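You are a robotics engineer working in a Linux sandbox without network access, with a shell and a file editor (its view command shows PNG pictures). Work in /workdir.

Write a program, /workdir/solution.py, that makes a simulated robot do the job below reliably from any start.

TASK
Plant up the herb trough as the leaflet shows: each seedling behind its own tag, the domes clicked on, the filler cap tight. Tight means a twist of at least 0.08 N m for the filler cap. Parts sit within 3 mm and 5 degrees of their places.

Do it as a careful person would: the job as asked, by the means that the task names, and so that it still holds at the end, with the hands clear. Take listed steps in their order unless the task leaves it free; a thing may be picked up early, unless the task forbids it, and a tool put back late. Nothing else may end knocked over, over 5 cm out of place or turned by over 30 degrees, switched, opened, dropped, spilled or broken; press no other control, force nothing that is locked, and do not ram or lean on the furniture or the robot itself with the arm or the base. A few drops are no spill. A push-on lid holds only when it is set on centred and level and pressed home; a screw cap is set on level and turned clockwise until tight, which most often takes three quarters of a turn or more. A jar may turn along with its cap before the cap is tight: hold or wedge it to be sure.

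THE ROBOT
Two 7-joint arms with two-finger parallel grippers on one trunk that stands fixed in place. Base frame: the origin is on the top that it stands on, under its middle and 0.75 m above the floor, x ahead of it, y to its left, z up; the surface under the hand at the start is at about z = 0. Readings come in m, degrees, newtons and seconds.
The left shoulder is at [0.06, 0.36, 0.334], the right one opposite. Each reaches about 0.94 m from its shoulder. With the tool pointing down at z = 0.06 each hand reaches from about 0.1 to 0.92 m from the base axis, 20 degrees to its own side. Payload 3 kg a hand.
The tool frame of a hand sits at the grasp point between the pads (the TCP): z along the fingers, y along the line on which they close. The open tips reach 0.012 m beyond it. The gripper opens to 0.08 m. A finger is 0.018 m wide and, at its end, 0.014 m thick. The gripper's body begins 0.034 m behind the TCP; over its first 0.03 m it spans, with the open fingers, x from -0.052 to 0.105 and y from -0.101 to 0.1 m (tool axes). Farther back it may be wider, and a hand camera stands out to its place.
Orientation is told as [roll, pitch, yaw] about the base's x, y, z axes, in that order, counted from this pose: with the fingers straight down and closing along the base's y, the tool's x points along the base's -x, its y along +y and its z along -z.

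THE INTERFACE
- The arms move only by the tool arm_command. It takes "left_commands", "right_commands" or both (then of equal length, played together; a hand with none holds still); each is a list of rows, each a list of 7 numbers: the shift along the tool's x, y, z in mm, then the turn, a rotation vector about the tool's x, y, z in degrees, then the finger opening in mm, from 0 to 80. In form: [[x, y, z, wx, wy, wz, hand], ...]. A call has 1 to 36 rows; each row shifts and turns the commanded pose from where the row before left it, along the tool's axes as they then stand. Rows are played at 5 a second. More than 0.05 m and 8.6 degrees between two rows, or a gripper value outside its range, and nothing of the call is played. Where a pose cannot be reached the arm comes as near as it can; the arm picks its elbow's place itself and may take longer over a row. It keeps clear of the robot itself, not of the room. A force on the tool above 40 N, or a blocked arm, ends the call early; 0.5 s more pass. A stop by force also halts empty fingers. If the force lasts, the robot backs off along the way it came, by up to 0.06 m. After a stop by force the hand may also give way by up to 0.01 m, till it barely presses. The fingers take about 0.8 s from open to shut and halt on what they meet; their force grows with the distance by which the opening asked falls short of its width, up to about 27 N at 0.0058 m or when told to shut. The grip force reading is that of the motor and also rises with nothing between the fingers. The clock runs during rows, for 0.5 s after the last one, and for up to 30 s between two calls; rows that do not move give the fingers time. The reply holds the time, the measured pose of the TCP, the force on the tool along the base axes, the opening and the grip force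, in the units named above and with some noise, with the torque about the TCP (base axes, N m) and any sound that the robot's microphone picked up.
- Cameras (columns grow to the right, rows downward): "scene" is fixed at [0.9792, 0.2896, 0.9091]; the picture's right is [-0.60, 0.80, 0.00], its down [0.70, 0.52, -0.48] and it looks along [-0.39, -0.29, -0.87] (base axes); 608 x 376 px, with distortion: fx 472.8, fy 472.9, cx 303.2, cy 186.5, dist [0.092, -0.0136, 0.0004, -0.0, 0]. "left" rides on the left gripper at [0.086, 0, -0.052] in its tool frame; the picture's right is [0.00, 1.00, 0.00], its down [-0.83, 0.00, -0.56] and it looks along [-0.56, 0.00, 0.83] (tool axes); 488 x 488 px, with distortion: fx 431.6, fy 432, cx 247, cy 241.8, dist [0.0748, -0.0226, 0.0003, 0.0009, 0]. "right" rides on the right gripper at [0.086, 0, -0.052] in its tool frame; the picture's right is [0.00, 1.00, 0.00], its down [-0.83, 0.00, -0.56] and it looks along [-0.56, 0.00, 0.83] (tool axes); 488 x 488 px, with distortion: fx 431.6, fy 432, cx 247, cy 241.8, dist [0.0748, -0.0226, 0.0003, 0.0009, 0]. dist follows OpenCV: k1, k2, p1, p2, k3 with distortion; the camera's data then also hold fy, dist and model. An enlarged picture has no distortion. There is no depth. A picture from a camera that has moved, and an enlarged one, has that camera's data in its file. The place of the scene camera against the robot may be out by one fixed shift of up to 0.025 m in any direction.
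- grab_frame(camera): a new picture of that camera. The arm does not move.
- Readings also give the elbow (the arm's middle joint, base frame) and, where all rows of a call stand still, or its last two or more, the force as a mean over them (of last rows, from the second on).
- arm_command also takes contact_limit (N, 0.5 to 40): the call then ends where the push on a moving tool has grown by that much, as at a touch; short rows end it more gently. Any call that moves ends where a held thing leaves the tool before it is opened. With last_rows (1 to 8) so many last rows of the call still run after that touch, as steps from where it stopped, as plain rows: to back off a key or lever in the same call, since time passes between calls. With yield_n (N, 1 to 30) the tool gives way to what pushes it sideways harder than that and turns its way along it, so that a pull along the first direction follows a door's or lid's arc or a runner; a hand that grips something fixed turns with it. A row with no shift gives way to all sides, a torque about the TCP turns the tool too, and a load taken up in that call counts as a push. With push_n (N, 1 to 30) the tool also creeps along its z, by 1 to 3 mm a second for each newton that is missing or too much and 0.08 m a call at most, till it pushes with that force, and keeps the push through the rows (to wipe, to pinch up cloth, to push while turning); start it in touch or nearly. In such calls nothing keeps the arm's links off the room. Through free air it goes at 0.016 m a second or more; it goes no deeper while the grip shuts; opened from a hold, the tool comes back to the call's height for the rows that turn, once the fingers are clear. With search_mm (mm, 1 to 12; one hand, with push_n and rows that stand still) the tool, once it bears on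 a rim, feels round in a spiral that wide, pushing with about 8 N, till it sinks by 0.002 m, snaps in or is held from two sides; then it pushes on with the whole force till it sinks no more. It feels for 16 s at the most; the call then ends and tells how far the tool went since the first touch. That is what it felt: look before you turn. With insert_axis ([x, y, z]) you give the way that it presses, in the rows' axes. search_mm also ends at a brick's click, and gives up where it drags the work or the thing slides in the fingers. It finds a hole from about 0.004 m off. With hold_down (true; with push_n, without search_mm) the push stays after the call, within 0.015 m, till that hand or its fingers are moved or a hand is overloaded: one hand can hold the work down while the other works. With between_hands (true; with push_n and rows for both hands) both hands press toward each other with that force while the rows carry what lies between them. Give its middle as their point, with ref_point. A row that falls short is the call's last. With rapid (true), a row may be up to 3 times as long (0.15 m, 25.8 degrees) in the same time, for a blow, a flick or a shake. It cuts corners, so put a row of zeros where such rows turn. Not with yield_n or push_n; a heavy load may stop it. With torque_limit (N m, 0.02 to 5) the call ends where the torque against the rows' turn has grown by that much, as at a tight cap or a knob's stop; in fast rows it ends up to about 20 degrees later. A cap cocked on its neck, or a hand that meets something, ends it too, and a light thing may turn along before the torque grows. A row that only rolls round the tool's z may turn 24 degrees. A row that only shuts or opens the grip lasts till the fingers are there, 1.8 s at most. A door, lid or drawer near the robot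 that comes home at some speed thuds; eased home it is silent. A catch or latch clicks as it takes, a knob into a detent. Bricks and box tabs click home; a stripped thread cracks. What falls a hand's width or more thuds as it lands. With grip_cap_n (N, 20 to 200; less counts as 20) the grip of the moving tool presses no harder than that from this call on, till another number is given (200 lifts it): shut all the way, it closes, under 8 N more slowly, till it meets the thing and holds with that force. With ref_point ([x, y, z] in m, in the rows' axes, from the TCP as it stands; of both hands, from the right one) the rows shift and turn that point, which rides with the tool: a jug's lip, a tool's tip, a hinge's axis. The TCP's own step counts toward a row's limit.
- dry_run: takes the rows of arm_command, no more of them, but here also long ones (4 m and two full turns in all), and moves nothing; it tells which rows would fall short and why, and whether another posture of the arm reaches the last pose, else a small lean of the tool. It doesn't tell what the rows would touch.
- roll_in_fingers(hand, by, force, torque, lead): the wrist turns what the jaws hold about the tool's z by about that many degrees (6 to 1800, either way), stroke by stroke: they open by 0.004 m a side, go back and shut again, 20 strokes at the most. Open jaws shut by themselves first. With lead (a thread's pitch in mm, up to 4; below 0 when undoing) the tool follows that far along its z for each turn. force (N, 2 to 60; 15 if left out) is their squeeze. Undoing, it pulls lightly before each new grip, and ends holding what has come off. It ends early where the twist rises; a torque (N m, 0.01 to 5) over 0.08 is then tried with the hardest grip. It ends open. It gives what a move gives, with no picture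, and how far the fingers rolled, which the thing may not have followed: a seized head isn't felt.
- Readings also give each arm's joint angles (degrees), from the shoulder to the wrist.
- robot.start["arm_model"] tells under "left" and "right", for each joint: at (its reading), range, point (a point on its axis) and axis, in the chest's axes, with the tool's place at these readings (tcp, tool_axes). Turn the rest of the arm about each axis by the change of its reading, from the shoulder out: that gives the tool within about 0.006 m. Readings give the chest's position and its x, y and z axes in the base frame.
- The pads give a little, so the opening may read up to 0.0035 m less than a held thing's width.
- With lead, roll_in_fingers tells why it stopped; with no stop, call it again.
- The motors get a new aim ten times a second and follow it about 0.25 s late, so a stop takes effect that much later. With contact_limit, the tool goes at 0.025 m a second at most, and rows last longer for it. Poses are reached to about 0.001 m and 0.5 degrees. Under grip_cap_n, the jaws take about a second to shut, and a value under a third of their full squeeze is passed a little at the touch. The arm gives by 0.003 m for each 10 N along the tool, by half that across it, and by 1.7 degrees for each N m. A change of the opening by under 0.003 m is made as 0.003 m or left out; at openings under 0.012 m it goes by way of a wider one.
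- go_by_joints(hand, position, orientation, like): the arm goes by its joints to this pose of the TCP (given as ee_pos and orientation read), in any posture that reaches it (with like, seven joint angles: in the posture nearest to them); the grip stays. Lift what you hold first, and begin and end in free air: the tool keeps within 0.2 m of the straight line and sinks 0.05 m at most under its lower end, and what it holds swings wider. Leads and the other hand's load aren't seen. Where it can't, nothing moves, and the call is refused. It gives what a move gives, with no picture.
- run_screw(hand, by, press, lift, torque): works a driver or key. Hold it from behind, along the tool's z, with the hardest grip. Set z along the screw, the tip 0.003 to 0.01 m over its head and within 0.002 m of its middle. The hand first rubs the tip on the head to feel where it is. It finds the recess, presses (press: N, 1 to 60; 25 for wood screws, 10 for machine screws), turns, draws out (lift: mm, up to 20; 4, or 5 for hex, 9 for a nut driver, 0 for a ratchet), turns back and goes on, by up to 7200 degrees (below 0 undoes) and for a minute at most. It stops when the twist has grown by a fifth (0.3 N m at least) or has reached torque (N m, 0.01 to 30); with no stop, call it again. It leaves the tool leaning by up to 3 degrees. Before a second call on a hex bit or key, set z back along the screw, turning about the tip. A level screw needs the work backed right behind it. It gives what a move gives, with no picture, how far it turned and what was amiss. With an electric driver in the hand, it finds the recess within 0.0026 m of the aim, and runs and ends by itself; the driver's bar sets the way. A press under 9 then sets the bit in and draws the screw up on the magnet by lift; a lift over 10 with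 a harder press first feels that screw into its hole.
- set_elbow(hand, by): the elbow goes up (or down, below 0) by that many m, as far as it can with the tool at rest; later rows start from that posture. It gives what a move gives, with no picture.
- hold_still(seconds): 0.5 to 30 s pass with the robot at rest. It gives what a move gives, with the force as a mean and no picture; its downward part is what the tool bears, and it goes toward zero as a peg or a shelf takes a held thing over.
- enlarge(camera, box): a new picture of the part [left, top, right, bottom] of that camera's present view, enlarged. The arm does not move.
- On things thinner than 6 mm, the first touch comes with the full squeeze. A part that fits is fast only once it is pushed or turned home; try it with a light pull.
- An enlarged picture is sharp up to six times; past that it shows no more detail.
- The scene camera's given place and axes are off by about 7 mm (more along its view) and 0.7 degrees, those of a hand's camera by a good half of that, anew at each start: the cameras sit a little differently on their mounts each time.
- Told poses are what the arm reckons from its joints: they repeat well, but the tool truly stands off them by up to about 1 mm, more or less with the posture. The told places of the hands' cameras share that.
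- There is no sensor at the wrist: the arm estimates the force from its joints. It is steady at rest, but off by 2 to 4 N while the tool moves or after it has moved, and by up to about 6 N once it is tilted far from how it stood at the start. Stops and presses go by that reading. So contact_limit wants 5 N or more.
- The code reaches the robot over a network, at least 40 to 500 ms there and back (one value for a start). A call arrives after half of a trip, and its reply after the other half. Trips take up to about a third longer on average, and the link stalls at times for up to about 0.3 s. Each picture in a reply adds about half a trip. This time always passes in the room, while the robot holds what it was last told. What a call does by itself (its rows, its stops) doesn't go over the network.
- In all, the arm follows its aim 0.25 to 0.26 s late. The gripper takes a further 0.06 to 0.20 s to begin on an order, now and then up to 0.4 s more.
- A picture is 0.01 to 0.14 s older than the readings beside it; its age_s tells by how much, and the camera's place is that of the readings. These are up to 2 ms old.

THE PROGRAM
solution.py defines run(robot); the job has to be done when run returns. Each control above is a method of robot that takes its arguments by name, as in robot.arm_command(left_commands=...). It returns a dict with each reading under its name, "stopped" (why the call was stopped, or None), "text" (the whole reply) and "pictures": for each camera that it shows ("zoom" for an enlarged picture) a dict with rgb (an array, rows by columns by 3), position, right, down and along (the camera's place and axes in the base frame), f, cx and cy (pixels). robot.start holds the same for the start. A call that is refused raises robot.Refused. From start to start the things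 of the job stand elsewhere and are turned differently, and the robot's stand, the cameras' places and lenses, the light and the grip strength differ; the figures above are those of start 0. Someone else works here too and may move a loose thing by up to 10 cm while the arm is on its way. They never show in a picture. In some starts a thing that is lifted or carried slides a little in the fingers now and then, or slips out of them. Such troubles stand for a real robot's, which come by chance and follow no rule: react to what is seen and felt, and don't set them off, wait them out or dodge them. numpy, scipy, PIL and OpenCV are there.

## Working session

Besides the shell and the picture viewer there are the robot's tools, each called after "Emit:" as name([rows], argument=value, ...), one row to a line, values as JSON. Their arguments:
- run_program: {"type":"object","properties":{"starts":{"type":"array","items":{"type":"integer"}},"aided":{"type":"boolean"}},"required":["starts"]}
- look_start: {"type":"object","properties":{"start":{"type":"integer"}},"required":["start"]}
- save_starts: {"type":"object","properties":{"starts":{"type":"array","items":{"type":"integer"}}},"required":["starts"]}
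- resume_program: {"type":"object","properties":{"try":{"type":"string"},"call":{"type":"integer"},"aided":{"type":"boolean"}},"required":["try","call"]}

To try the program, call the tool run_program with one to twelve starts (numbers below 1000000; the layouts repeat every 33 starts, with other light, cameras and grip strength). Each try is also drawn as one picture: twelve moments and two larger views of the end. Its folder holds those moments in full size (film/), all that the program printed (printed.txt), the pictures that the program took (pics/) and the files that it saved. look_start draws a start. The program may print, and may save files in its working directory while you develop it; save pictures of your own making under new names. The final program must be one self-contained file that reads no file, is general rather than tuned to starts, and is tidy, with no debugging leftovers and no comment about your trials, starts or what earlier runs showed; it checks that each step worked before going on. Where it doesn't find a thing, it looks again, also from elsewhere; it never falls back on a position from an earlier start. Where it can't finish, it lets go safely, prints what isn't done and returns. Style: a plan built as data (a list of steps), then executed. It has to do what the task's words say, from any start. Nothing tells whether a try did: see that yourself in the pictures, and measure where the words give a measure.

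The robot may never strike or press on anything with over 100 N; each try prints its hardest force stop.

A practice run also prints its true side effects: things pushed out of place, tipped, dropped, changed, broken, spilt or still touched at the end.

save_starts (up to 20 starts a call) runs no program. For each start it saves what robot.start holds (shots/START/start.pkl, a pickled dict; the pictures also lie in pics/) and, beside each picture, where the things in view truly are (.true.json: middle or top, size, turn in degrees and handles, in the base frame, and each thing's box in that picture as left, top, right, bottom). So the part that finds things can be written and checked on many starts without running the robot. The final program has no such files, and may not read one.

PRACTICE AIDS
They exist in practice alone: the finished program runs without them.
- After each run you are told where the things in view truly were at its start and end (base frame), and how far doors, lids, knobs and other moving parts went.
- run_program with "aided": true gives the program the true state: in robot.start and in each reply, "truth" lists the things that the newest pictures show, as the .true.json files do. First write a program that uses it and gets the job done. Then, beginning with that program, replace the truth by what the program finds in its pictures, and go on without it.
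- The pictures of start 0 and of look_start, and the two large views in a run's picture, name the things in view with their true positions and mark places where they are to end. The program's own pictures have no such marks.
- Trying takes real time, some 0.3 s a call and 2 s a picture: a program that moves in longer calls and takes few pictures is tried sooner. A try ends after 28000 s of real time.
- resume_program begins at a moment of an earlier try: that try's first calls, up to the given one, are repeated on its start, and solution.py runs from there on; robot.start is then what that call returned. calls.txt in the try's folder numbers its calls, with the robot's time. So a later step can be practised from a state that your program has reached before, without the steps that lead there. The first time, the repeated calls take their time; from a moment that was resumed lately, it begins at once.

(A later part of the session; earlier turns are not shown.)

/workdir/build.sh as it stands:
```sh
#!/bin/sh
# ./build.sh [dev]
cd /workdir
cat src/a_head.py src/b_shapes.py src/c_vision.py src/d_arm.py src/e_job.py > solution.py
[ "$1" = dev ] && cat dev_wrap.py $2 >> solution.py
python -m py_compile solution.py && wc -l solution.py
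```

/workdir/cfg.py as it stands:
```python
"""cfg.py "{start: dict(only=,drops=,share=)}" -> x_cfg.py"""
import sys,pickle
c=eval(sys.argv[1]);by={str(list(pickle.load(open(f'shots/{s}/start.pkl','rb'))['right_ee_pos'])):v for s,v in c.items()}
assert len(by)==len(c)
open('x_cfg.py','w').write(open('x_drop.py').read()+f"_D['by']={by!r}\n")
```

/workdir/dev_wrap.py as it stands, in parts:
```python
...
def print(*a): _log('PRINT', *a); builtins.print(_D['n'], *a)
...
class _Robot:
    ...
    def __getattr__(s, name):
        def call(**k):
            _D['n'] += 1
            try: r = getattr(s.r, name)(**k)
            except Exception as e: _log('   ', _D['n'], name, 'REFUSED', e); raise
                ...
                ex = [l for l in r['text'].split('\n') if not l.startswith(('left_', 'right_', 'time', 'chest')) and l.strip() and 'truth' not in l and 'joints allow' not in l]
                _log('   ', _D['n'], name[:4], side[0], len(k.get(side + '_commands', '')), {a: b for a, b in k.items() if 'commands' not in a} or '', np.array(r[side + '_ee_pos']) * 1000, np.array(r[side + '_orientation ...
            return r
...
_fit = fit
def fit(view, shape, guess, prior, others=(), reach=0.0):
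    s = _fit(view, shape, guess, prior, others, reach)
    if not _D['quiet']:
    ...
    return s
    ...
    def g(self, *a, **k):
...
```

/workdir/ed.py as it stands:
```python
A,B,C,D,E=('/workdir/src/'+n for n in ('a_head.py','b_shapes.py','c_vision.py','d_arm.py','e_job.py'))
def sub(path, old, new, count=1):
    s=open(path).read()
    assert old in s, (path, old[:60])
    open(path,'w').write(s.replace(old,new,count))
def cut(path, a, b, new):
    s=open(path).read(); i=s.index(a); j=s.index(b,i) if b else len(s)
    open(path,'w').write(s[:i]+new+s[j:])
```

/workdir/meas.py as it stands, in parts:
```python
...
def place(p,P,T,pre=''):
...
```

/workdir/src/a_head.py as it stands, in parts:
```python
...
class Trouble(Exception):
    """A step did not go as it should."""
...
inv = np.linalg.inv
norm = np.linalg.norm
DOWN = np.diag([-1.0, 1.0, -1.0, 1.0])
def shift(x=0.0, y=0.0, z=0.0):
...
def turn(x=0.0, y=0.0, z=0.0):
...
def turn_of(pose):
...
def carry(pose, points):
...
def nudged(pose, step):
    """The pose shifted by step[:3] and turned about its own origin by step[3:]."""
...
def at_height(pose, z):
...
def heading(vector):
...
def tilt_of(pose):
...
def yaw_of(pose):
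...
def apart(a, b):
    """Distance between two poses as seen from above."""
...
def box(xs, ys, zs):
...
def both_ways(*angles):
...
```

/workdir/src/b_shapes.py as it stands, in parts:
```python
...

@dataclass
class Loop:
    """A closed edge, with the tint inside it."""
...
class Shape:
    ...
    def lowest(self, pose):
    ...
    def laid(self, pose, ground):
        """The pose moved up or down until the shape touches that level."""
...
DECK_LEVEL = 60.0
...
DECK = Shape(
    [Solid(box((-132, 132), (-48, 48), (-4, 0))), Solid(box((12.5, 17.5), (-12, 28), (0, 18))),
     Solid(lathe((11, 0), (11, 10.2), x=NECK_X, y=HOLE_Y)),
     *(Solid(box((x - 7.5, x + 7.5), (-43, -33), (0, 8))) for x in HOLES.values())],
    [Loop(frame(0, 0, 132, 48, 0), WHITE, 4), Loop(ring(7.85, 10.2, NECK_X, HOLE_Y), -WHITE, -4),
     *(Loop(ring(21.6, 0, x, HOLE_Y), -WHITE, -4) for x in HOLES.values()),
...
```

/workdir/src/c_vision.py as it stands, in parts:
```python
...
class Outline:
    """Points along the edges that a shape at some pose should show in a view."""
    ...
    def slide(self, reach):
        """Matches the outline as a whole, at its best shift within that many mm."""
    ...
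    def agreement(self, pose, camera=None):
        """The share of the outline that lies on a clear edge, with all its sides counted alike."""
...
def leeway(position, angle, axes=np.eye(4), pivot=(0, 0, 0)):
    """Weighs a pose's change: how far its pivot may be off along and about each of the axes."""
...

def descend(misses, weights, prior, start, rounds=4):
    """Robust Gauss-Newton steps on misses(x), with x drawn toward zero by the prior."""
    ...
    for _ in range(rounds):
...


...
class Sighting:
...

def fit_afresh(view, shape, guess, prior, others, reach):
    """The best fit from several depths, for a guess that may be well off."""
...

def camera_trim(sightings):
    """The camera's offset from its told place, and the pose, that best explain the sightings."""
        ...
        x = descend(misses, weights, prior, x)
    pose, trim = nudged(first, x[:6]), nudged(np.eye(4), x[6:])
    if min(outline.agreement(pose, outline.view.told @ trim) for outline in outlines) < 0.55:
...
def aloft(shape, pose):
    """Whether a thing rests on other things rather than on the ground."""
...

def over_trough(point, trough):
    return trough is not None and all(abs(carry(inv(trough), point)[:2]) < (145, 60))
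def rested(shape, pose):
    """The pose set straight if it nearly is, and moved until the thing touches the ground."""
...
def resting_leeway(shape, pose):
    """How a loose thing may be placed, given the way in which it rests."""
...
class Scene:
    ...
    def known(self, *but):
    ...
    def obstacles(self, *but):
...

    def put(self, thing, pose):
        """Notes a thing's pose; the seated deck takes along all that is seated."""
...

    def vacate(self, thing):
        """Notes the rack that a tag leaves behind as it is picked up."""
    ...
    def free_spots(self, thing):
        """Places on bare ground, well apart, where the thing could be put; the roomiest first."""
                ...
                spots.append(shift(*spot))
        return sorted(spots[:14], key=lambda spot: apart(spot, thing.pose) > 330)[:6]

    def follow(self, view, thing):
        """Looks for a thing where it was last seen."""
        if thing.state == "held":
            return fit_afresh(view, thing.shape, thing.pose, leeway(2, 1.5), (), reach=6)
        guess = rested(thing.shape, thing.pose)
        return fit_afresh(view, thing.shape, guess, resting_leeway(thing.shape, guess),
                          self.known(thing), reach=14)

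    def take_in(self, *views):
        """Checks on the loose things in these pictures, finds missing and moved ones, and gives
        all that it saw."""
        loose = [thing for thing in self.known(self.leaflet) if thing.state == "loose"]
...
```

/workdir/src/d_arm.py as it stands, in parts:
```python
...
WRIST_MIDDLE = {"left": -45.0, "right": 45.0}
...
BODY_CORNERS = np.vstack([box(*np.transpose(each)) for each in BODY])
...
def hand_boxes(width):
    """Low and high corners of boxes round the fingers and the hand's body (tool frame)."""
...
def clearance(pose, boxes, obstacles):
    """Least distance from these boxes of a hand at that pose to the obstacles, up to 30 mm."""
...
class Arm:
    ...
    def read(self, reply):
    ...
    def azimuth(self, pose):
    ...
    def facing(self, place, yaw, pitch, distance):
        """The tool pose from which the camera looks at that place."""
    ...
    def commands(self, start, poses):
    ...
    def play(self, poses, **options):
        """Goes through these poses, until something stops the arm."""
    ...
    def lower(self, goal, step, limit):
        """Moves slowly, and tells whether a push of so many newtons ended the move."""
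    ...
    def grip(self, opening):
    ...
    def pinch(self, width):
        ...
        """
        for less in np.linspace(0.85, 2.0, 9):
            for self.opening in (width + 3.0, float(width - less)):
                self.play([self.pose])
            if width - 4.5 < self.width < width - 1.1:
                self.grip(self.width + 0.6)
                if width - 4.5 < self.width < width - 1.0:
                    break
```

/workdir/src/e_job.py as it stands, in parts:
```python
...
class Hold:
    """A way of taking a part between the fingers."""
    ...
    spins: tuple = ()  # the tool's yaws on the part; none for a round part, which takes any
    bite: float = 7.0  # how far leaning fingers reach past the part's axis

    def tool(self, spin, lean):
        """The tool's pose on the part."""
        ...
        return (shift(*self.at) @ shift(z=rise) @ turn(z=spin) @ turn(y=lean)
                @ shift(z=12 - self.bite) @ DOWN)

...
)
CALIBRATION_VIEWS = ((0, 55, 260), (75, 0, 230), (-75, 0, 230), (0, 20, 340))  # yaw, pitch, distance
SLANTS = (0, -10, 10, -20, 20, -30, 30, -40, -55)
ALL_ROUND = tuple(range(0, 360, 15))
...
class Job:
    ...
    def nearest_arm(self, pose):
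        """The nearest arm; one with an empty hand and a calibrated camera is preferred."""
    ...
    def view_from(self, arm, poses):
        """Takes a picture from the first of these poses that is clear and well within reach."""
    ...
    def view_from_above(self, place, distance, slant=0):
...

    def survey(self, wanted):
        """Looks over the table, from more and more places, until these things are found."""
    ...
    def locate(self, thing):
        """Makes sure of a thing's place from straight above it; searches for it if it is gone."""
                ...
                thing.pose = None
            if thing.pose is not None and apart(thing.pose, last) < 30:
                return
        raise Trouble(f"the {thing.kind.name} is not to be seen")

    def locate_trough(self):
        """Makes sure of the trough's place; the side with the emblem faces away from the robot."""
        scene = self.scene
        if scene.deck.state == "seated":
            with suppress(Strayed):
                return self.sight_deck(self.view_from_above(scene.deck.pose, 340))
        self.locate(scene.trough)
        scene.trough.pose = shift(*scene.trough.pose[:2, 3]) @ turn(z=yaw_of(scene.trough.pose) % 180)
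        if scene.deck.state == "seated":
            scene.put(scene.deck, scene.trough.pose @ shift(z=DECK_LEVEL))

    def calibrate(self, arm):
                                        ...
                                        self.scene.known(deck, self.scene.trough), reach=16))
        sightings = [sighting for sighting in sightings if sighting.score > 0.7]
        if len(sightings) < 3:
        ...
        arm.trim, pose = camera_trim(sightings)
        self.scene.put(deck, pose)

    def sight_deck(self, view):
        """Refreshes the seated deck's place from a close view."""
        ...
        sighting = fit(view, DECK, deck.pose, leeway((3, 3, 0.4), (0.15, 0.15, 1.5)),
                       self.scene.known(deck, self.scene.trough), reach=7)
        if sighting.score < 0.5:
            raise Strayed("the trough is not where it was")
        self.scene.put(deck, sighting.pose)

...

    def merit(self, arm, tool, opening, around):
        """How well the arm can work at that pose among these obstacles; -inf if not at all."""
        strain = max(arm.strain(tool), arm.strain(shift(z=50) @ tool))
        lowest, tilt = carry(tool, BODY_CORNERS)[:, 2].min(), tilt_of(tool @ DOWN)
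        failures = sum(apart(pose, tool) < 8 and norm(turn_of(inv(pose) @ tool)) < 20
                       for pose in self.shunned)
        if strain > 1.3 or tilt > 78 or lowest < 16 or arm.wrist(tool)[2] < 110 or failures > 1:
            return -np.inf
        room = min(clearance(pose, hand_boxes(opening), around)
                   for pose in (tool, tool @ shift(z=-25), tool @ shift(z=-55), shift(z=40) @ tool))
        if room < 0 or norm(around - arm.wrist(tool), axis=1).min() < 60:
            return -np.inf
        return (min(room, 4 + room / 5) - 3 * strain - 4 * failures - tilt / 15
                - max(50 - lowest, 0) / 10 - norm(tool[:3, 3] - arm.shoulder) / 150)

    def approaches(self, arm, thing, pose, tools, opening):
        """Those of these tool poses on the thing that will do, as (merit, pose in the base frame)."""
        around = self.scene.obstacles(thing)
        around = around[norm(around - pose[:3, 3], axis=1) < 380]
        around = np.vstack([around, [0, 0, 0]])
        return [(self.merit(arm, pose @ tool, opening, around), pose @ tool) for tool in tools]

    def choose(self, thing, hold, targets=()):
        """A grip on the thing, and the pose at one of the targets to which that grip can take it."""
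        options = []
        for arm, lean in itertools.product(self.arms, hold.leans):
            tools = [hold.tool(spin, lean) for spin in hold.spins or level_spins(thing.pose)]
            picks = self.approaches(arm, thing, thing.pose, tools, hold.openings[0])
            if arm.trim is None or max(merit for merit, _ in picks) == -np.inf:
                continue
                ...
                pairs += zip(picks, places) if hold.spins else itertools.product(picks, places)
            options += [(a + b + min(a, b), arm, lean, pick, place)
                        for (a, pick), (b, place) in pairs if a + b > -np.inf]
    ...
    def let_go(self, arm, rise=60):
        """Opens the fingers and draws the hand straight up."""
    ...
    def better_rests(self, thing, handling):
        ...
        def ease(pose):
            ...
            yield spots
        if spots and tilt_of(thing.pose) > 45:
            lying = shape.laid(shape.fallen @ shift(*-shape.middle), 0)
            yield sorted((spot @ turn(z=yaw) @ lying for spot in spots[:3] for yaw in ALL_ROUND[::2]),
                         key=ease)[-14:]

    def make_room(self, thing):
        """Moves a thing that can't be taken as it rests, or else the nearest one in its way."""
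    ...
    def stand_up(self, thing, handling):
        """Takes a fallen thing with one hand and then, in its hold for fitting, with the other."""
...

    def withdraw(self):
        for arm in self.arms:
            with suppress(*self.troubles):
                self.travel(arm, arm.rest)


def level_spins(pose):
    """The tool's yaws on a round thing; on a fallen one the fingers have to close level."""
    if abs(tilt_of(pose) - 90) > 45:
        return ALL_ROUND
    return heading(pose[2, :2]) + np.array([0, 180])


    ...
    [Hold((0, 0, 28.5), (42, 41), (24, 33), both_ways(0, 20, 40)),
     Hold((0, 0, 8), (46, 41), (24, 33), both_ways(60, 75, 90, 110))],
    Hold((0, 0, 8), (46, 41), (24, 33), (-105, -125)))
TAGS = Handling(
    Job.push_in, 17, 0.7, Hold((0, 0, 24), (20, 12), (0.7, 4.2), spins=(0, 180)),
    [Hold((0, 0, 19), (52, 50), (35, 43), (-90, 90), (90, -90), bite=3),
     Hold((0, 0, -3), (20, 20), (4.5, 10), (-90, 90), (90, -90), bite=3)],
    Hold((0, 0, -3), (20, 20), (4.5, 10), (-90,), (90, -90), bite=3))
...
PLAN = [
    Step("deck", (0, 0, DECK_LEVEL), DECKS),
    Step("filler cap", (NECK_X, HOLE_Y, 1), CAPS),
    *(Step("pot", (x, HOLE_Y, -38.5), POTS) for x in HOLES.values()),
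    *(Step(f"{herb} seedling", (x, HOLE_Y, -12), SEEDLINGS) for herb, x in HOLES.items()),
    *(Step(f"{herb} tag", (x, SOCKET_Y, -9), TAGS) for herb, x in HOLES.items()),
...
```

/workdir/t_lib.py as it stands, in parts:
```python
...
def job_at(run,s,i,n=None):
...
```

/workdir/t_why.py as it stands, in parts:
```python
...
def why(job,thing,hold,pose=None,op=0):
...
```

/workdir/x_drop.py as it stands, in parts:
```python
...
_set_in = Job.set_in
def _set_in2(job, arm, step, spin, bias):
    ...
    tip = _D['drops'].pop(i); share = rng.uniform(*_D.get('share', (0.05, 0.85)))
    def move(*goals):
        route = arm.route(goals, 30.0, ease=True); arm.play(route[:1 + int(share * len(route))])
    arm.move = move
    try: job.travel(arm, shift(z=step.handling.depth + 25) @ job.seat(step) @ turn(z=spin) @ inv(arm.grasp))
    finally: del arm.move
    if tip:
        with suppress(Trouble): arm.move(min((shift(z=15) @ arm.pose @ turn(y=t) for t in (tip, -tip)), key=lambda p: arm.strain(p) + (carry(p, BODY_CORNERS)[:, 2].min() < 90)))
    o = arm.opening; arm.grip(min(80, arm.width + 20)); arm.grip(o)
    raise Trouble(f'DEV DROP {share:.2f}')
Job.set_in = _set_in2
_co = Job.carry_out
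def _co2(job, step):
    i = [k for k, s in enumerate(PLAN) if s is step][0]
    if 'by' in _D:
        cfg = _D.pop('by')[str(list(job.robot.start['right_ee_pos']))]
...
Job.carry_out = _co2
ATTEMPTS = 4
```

```bash
cd /workdir && cp -r src src_033 && cat > e1.py <<'E'
from ed import *
cut(C,'def descend(','@dataclass\nclass Sighting','''def descend(outlines, misses, reach, prior, start, rounds):
    """Robust Gauss-Newton steps on misses(outline, x), with x drawn toward zero by the prior."""
    x = np.array(start, float)
    for _ in range(rounds):
        rows, values = [prior], [prior @ x]
        for outline in outlines:
            now = misses(outline, x)
            rates = [(misses(outline, x + 0.01 * axis) - now) / 0.01 for axis in np.eye(len(x))]
            weights = outline.weights(now, reach)
            rows.append((rates * weights).T)
            values.append(now * weights)
        x -= np.linalg.lstsq(np.vstack(rows), np.concatenate(values), rcond=None)[0]
    return x


''')
cut(C,'def fit(view','def fit_afresh','''def fit(view, shape, guess, prior, others=(), reach=0.0, more_views=()):
    """The pose near the guess at which the shape's edges lie best on those in the pictures."""
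    def misses(outline, step):
        return outline.misses(nudged(guess, step))

    x, pose = np.zeros(6), guess
    stages = [(Outline.slide, reach, 9 * reach)] if reach else []
    for match, within, tolerance in stages + [(Outline.snap, mm, mm) for mm in (3.0, 2.0, 1.2, 0.8)]:
        outlines = [Outline(each, shape, pose, others) for each in (view, *more_views)]
        shown = [outline for outline in outlines if len(outline.points) >= 8]
        if not shown:
            return Sighting(shape, guess, outlines[0])
        for outline in shown:
            match(outline, within)
        x = descend(shown, misses, tolerance, prior, x, 3)
        pose = nudged(guess, x)
    score = np.average([each.agreement(pose) for each in shown], weights=[each.seen for each in shown])
    return Sighting(shape, pose, shown[0], float(score))


''')
cut(C,'def camera_trim(','    pose, trim = nudged(first','''def fit_from_all_sides(views, shape, guess, others):
    """The best fit to several pictures, for a guess whose height and tilt may be well off."""
    def promise(pose):
        return sum(Outline(view, shape, pose, others).slide(4.0) for view in views)

    def refined(pose, reach):
        return fit(views[0], shape, pose, leeway(20, 20), others, reach, views[1:])

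    centred = guess @ shift(*shape.middle)
    starts = [nudged(centred, (0, 0, up, x, y, 0)) @ shift(*-shape.middle)
              for up, x, y in box(both_ways(0, 9, 18), both_ways(0, 22), both_ways(0, 22))]
    return max((refined(refined(pose, 4.0).pose, 0.0) for pose in sorted(starts, key=promise)[-5:]),
               key=score_of)


def camera_trim(sightings):
    """The camera's offset from its told place, and the pose, that best explain the sightings."""
    def misses(outline, x):
        return outline.misses(nudged(first, x[:6]), outline.view.told @ nudged(np.eye(4), x[6:]))

    outlines, first = [sighting.outline for sighting in sightings], sightings[0].pose
    x, prior = np.zeros(12), np.diag(1 / np.array([30] * 6 + [4, 4, 8] + [0.5] * 3))
    for reach in (100, 3, 1):
        x = descend(outlines, misses, reach, prior, x, 4)
''')
sub(C,'''def over_trough(''','''def askew(thing):
    """Whether a small thing rests in any way other than upright on the ground."""
    return bool(thing.kind.patch) and (tilt_of(thing.pose) > 8 or aloft(thing.shape, thing.pose))


def over_trough(''')
cut(C,'    def put(self','    def vacate(','''    def move_deck(self, pose):
        """Notes the deck's pose; once seated, it takes along the trough and all that is seated."""
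        if self.deck.state == "seated":
            for rider in self.known(self.deck):
                if rider.state == "seated":
                    rider.pose = pose @ inv(self.deck.pose) @ rider.pose
            self.trough.pose, self.trough.state = pose @ shift(z=-DECK_LEVEL), "seated"
        self.deck.pose = pose

''')
sub(C,'''        return sorted(spots[:14], key=lambda spot: apart(spot, thing.pose) > 330)[:6]
''','''        return spots
''')
cut(C,'    def follow(','    def take_in(','''    def follow(self, view, thing):
        """Looks for a thing just where it was last seen, and round that place."""
        others = () if thing.state == "held" else self.known(thing)
        unmoved = fit_afresh(view, thing.shape, thing.pose, leeway(2, 1.5), others, reach=6)
        if thing.state == "held":
            return unmoved
        guess = rested(thing.shape, thing.pose)
        moved = fit_afresh(view, thing.shape, guess, resting_leeway(thing.shape, guess), others, 14)
        return unmoved if unmoved.score > moved.score + (-0.12 if askew(thing) else 0.05) else moved

''')
sub(D,'''        for less in np.linspace(0.85, 2.0, 9):''','''        for less in np.linspace(0.85, 2.8, 13):''')
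sub(D,'''            if width - 4.5 < self.width < width - 1.1:
                self.grip(self.width + 0.6)
                if width - 4.5 < self.width < width - 1.0:''','''            if width - 4.5 < self.width < width - 1.95:
                self.grip(self.width + 0.6)
                if width - 4.5 < self.width < width - 1.85:''')

sub(E,'''CALIBRATION_VIEWS = (''','''ROUND_VIEWS = (''')
sub(E,'''    def survey(self''','''    def views_round(self, arm, place):
        """Pictures of a place from several sides."""
        for yaw, pitch, distance in ROUND_VIEWS:
            yaw += WRIST_MIDDLE[arm.side] / 3
            yield self.view_from(arm, [
                arm.facing(place, arm.azimuth(place) + share * yaw, max(pitch + slant, -15), distance)
                for slant in SLANTS for share in (1, 0.7, 0.4)])

    def survey(self''')
sub(E,'''apart(thing.pose, last) < 30:
                return
        raise Trouble(f"the {thing.kind.name} is not to be seen")
''','''apart(thing.pose, last) < 30:
                return self.inspect(thing)
        raise Trouble(f"the {thing.kind.name} is not to be seen")

    def inspect(self, thing):
        """Measures a thing that rests askew from several sides, since one view can't tell its tilt."""
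        if askew(thing):
            views = self.views_round(self.nearest_arm(thing.pose),
                                     thing.pose @ shift(*thing.shape.middle))
            sighting = fit_from_all_sides(list(views), thing.shape, thing.pose,
                                          self.scene.known(thing, self.scene.trough))
            if sighting.score > 0.5:
                thing.pose = sighting.pose
''')
cut(E,'        self.locate(scene.trough)\n','        sightings = [sighting for sighting in sightings if','''        scene.trough.state = "loose"
        self.locate(scene.trough)
        scene.trough.pose = shift(*scene.trough.pose[:2, 3]) @ turn(z=yaw_of(scene.trough.pose) % 180)
        if scene.deck.state == "seated":
            scene.move_deck(scene.trough.pose @ shift(z=DECK_LEVEL))
            self.sight_deck(self.view_from_above(scene.deck.pose, 340), reach=16)

    def calibrate(self, arm):
        """Finds how the camera sits on its mount, from views of the deck from several sides."""
        deck = self.scene.deck
        others = self.scene.known(deck, self.scene.trough)
        sightings = [fit_afresh(view, DECK, deck.pose, leeway(15, 1), others, reach=16)
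                     for view in self.views_round(arm, deck.pose)]
''')
sub(E,'self.scene.put(deck, pose)','self.scene.move_deck(pose)')
sub(E,'self.scene.put(deck, sighting.pose)','self.scene.move_deck(sighting.pose)')
sub(E,'def sight_deck(self, view):','def sight_deck(self, view, reach=7):')
sub(E,'self.scene.known(deck, self.scene.trough), reach=7)','self.scene.known(deck, self.scene.trough), reach)')
cut(E,'    def merit(','    def choose(','''    def merit(self, arm, tool, opening, around):
        """How well the arm can work at that pose among these obstacles; -inf if not at all."""
        body, tips = (carry(tool, points)[:, 2].min() for points in (
            BODY_CORNERS, box((-9, 9), both_ways(opening / 2 + 14), (12,))))
        tilt, wrist = tilt_of(tool @ DOWN), arm.wrist(tool)
        if tilt > 78 or body < 16 or tips < -4 or wrist[2] < 110:
            return -np.inf
        strain = max(arm.strain(tool), arm.strain(shift(z=50) @ tool))
        failures = sum(apart(pose, tool) < 8 and norm(turn_of(inv(pose) @ tool)) < 20
                       for pose in self.shunned)
        if strain > 1.3 or failures > 1:
            return -np.inf
        room = min(clearance(pose, hand_boxes(opening), around)
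                   for pose in (tool, tool @ shift(z=-25), tool @ shift(z=-55), shift(z=40) @ tool))
        gaps = norm(around - wrist, axis=1)
        if room < 0 or np.any(gaps < 60):
            return -np.inf
        forearm_room = gaps[around[:, 2] > 170].min(initial=190)
        return (min(room, 4 + room / 5) + forearm_room / 15 - 3 * strain - 4 * failures - tilt / 15
                - max(50 - body, 0) / 10 - norm(tool[:3, 3] - arm.shoulder) / 150)

    def approaches(self, arm, thing, pose, tools, opening):
        """These tool poses on the thing, as (merit, pose in the base frame)."""
        around = self.scene.obstacles(thing)
        around = around[norm(around - pose[:3, 3], axis=1) < 420]
        around[around[:, 2] < thing.shape.lowest(pose) + 3, 2] -= 5  # fingertips may touch its support
        return [(self.merit(arm, pose @ tool, opening, around), pose @ tool) for tool in tools]

''')
sub(E,'options += [(a + b + min(a, b), arm,','options += [(a + b + min(a, b) - apart(pick, place) / 100, arm,')
sub(E,'''        if spots and tilt_of(thing.pose) > 45:
            lying = shape.laid(shape.fallen @ shift(*-shape.middle), 0)
            yield sorted((spot @ turn(z=yaw) @ lying for spot in spots[:3] for yaw in ALL_ROUND[::2]),
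                         key=ease)[-14:]
''','''        if spots and askew(thing):
            lying = shape.laid(shape.fallen @ shift(*-shape.middle), 0)
            poses = sorted((spot @ turn(z=yaw) @ lying for spot in spots for yaw in ALL_ROUND[::2]),
                           key=lambda pose: apart(pose, thing.pose) / 200 - ease(pose))
            yield poses[:14]
            yield poses[:60]
''')
sub(E,'''    def withdraw(self):
        for arm in self.arms:
            with suppress(*self.troubles):
''','''    def withdraw(self):
        """Gets the hands clear; what could not be put back is lowered onto whatever is below."""
        for arm in self.arms:
            with suppress(*self.troubles):
                if arm.load:
                    arm.lower(at_height(arm.pose, 0), 4.0, 6)
                    self.let_go(arm)
''')
sub(E,'''on a fallen one the fingers have to close level."""''','''on a fallen one the fingers have to close nearly level."""''')
sub(E,'''    return heading(pose[2, :2]) + np.array([0, 180])
''','''    return [heading(pose[2, :2]) + side + roll for side in (0, 180) for roll in both_ways(0, 11, 22)]
''')
sub(E,'''    bite: float = 7.0  # how far leaning fingers reach past the part's axis
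''','''    bite: float = 7.0  # how far leaning fingers reach past the part's axis
    twist: float = 0.0  # the tool's turn about its own axis after that
''')
sub(E,'@ shift(z=12 - self.bite) @ DOWN)','@ shift(z=12 - self.bite) @ turn(z=self.twist) @ DOWN)')
sub(E,'''     Hold((0, 0, 8), (46, 41), (24, 33), both_ways(60, 75, 90, 110))],''','''     Hold((0, 0, 8), (46, 41), (24, 33), both_ways(60, 75, 90, 110)),
     Hold((0, 0, 10), (40, 40), (24, 33), both_ways(55, 75, 90, 105, 125), bite=3)],''')
sub(E,'''    [Hold((0, 0, 19), (52, 50), (35, 43), (-90, 90), (90, -90), bite=3),
     Hold((0, 0, -3), (20, 20), (4.5, 10), (-90, 90), (90, -90), bite=3)],''','''    [Hold((0, 0, 19), (49, 49), (35, 43), both_ways(45, 60, 75, 90, 105), (90, -90), bite=3),
     Hold((0, 0, -3), (18, 18), (4.5, 10), both_ways(75, 90, 105), (90, -90), bite=3),
     *(Hold((0, 0, 10), (47, 47), (33, 41), both_ways(90), (90, -90), 3, twist) for twist in (90,))],''')
sub(E,'''     *(Hold((0, 0, 10), (47, 47), (33, 41), both_ways(90), (90, -90), 3, twist) for twist in (90,))],''','''     Hold((0, 0, 10), (47, 47), (33, 41), both_ways(90), both_ways(75, 90, 105), bite=3, twist=90)],''')
sub('/workdir/dev_wrap.py','''def fit(view, shape, guess, prior, others=(), reach=0.0):
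    s = _fit(view, shape, guess, prior, others, reach)''','''def fit(view, shape, guess, prior, others=(), reach=0.0, more_views=()):
    s = _fit(view, shape, guess, prior, others, reach, more_views)''')
sub('/workdir/dev_wrap.py',"' | '.join(ex)[:300])","' | '.join(ex)[:300], *([r[side + '_elbow'], r[side + '_joint angles']] if 'forearm' in r['text'] or 'blocked' in r['text'] else []))")
E
python e1.py && ./build.sh dev && cat > t_e.py <<'E'
from t_lib import *
import time
for s,n,nm in ((10,166,'basil seedling'),(10,211,'chive seedling'),(16,174,'chive tag'),(17,98,'basil tag'),(16,80,'basil tag'),(16,202,'red kale tag')):
    c=min((f.split('state')[1][:-4] for f in glob.glob(f'runs/033_start{s}/statec*')),key=lambda x:abs(int(x[1:])-n))
    job=job_at(33,s,c,n+5 if n in(80,202) else None);thing=[t for t in job.scene.things if t.kind.name==nm][0];h=[p for p in PLAN if p.part==nm][0].handling
    print(s,c,nm,thing.pose[:3,3],tilt_of(thing.pose),len(job.scene.free_spots(thing)))
    job.pick=lambda g:print('  pick',g.arm.side,g.thing.kind.name,g.hold,'tilt',tilt_of(g.thing.pose@inv(g.grasp)@DOWN))
    job.set_down=lambda a,t:print('  down',t[:3,3],tilt_of(t))
    job.hand_over=lambda *a:None
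    t=time.time()
    try: job.stand_up(thing,h)
    except OutOfReach:
        try: job.make_room(thing)
        except Trouble as e: print(e)
    print(time.time()-t)
E
python t_e.py
```

```text
1860 solution.py
10 c166 basil seedling [658.25 -73.63  15.33] 91.92380551023041 17
  pick right basil seedling Hold(at=(0, 0, 8), openings=(46, 41), widths=(24, 33), leans=(-110, -90, -75, -60, 60, 75, 90, 110), spins=(), bite=7.0, twist=0.0) tilt 20.123046380366056
  down [ 640.  -351.5   21.5] 90.0
18.14966344833374
10 c212 chive seedling [364.41  30.16  17.24] 91.78960762221311 15
the chive seedling is out of reach
14.41948652267456
16 c174 chive tag [573.36 138.42  58.14] 76.92670426416176 11
the chive tag is out of reach
4.037554025650024
17 c98 basil tag [ 496.37 -106.86   54.6 ] 68.85409555126014 12
  pick right basil tag Hold(at=(0, 0, 19), openings=(49, 49), widths=(35, 43), leans=(-105, -90, -75, -60, -45, 45, 60, 75, 90, 105), spins=(90, -90), bite=3, twist=0.0) tilt 6.145909456106669
  down [ 561.  -300.     6.4] 90.0
5.00732684135437
16 c80 basil tag [588.63 365.22   8.2 ] 92.38848243265714 10
  pick left basil tag Hold(at=(0, 0, 19), openings=(49, 49), widths=(35, 43), leans=(-105, -90, -75, -60, -45, 45, 60, 75, 90, 105), spins=(90, -90), bite=3, twist=0.0) tilt 2.3984157460134043
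  down [ 450.5  -223.55    6.4 ] 90.0
3.8170011043548584
16 c202 red kale tag [588.01 248.02   9.43] 90.63796579476701 11
  pick left red kale seedling Hold(at=(0, 0, 28.5), openings=(42, 41), widths=(24, 33), leans=(-40, -20, 0, 20, 40), spins=(), bite=7.0, twist=0.0) tilt 20.14430617210145
  down [380.  60.   5.] 0.0
21.0356023311615
```

```bash
cd /workdir && cat > t_e2.py <<'E'
from t_why import *
job=job_at(33,16,'c174');thing=[t for t in job.scene.things if t.kind.name=='chive tag'][0]
print(carry(inv(job.scene.deck.pose)@thing.pose,[[0,0,0],[20,0,38],[-20,0,38]]))
job.arms=job.arms[:1]
for h in TAGS.shifting: why(job,thing,h)
E
python t_e2.py
```

```text
[[131.74 -38.34  -2.47]
 [107.69  -3.11   2.48]
 [146.92  -0.03   9.63]]
   left at19 lean-105 strain0.52 wt-108 tilt30 low53 room-6.2 trough wr229
   left at19 lean-90 strain0.53 wt-109 tilt17 low82 room-6.7 trough wr225
   left at19 lean-75 strain0.54 wt-111 tilt10 low88 room-6.7 trough wr218
   left at19 lean-60 strain0.56 wt-112 tilt20 low81 room-6.6 trough wr169
   left at19 lean-45 strain0.57 wt-113 tilt33 low71 room-6.6 trough wr116
   left at19 lean45 strain0.20 wt67 tilt33 low47 room-6.6 trough wr116
   left at19 lean60 strain0.21 wt68 tilt20 low77 room-6.6 trough wr169
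   left at19 lean75 strain0.21 wt69 tilt10 low88 room-6.7 trough wr218
   left at19 lean90 strain0.22 wt71 tilt17 low82 room-6.7 trough wr225
   left at19 lean105 strain0.23 wt72 tilt30 low73 room-6.2 trough wr229
   left at-3 lean-105 strain0.53 wt-109 tilt30 low48 room-5.7 deck wr228
   left at-3 lean-90 strain0.54 wt-110 tilt17 low77 room-6.0 trough wr220
   left at-3 lean-75 strain0.55 wt-112 tilt10 low83 room-6.0 trough wr208
   left at-3 lean75 strain0.21 wt68 tilt10 low83 room-6.0 trough wr208
   left at-3 lean90 strain0.22 wt70 tilt17 low77 room-6.0 trough wr220
   left at-3 lean105 strain0.22 wt71 tilt30 low68 room-5.7 deck wr228
   left at10 lean-90 strain0.02 wt-21 tilt29 low68 room-6.3 trough wr210
   left at10 lean-90 strain0.02 wt-20 tilt17 low77 room-6.3 trough wr223
   left at10 lean-90 strain0.01 wt-18 tilt14 low79 room-6.3 trough wr225
   left at10 lean90 strain1.12 wt159 tilt29 low56 room-6.3 trough wr210
   left at10 lean90 strain1.14 wt160 tilt17 low77 room-6.3 trough wr223
   left at10 lean90 strain1.16 wt162 tilt14 low79 room-6.3 trough wr225
```

```bash
cd /workdir && cat > e1.py <<'E'
from ed import *
sub(E,"thing.shape.lowest(pose) + 3, 2] -= 5","thing.shape.lowest(pose) + 5, 2] -= 7")
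cut('/workdir/x_drop.py','    def move(*goals):','Job.set_in = _set_in2','''    def move(*goals):
        del arm.move
        route = arm.route(goals, 30.0, ease=True); k = int(share * len(route)); lo = max(0, k - 22)
        if lo: arm.play(route[:lo])
        route = (route[lo:] + route[-1:] * 8)[:36]; c = arm.commands(arm.pose, route)
        for row in list(c.values())[0][k - lo:k - lo + 4]: row[6] = min(80.0, float(arm.width) + tip)
        print(f'DEV DROP {i} {share:.2f}')
        arm.read(arm.robot.arm_command(**c))
        if arm.stopped: raise Trouble(arm.stopped)
        if tip < 15: raise Trouble('dropped')
        arm.move(goals[-1])
    arm.move = move
    return _set_in(job, arm, step, spin, bias)
''')
sub('/workdir/x_drop.py','ATTEMPTS = 4','ATTEMPTS = 5')
E
python e1.py; python cfg.py "{s: dict(only=(0,1,2,3,4,5,6,7,8,9,10) if s%2 else (0,2,3,4,5,6,7,8,9,10),drops={k:12 for k in ((5,6,7,8,9,10) if s in (23,24,25,26) else (8,9,10))},share=(0.1,0.9)) for s in (23,24,25,26,27,29,30,31)}"; ./build.sh dev x_cfg.py
```

```text
1894 solution.py
```

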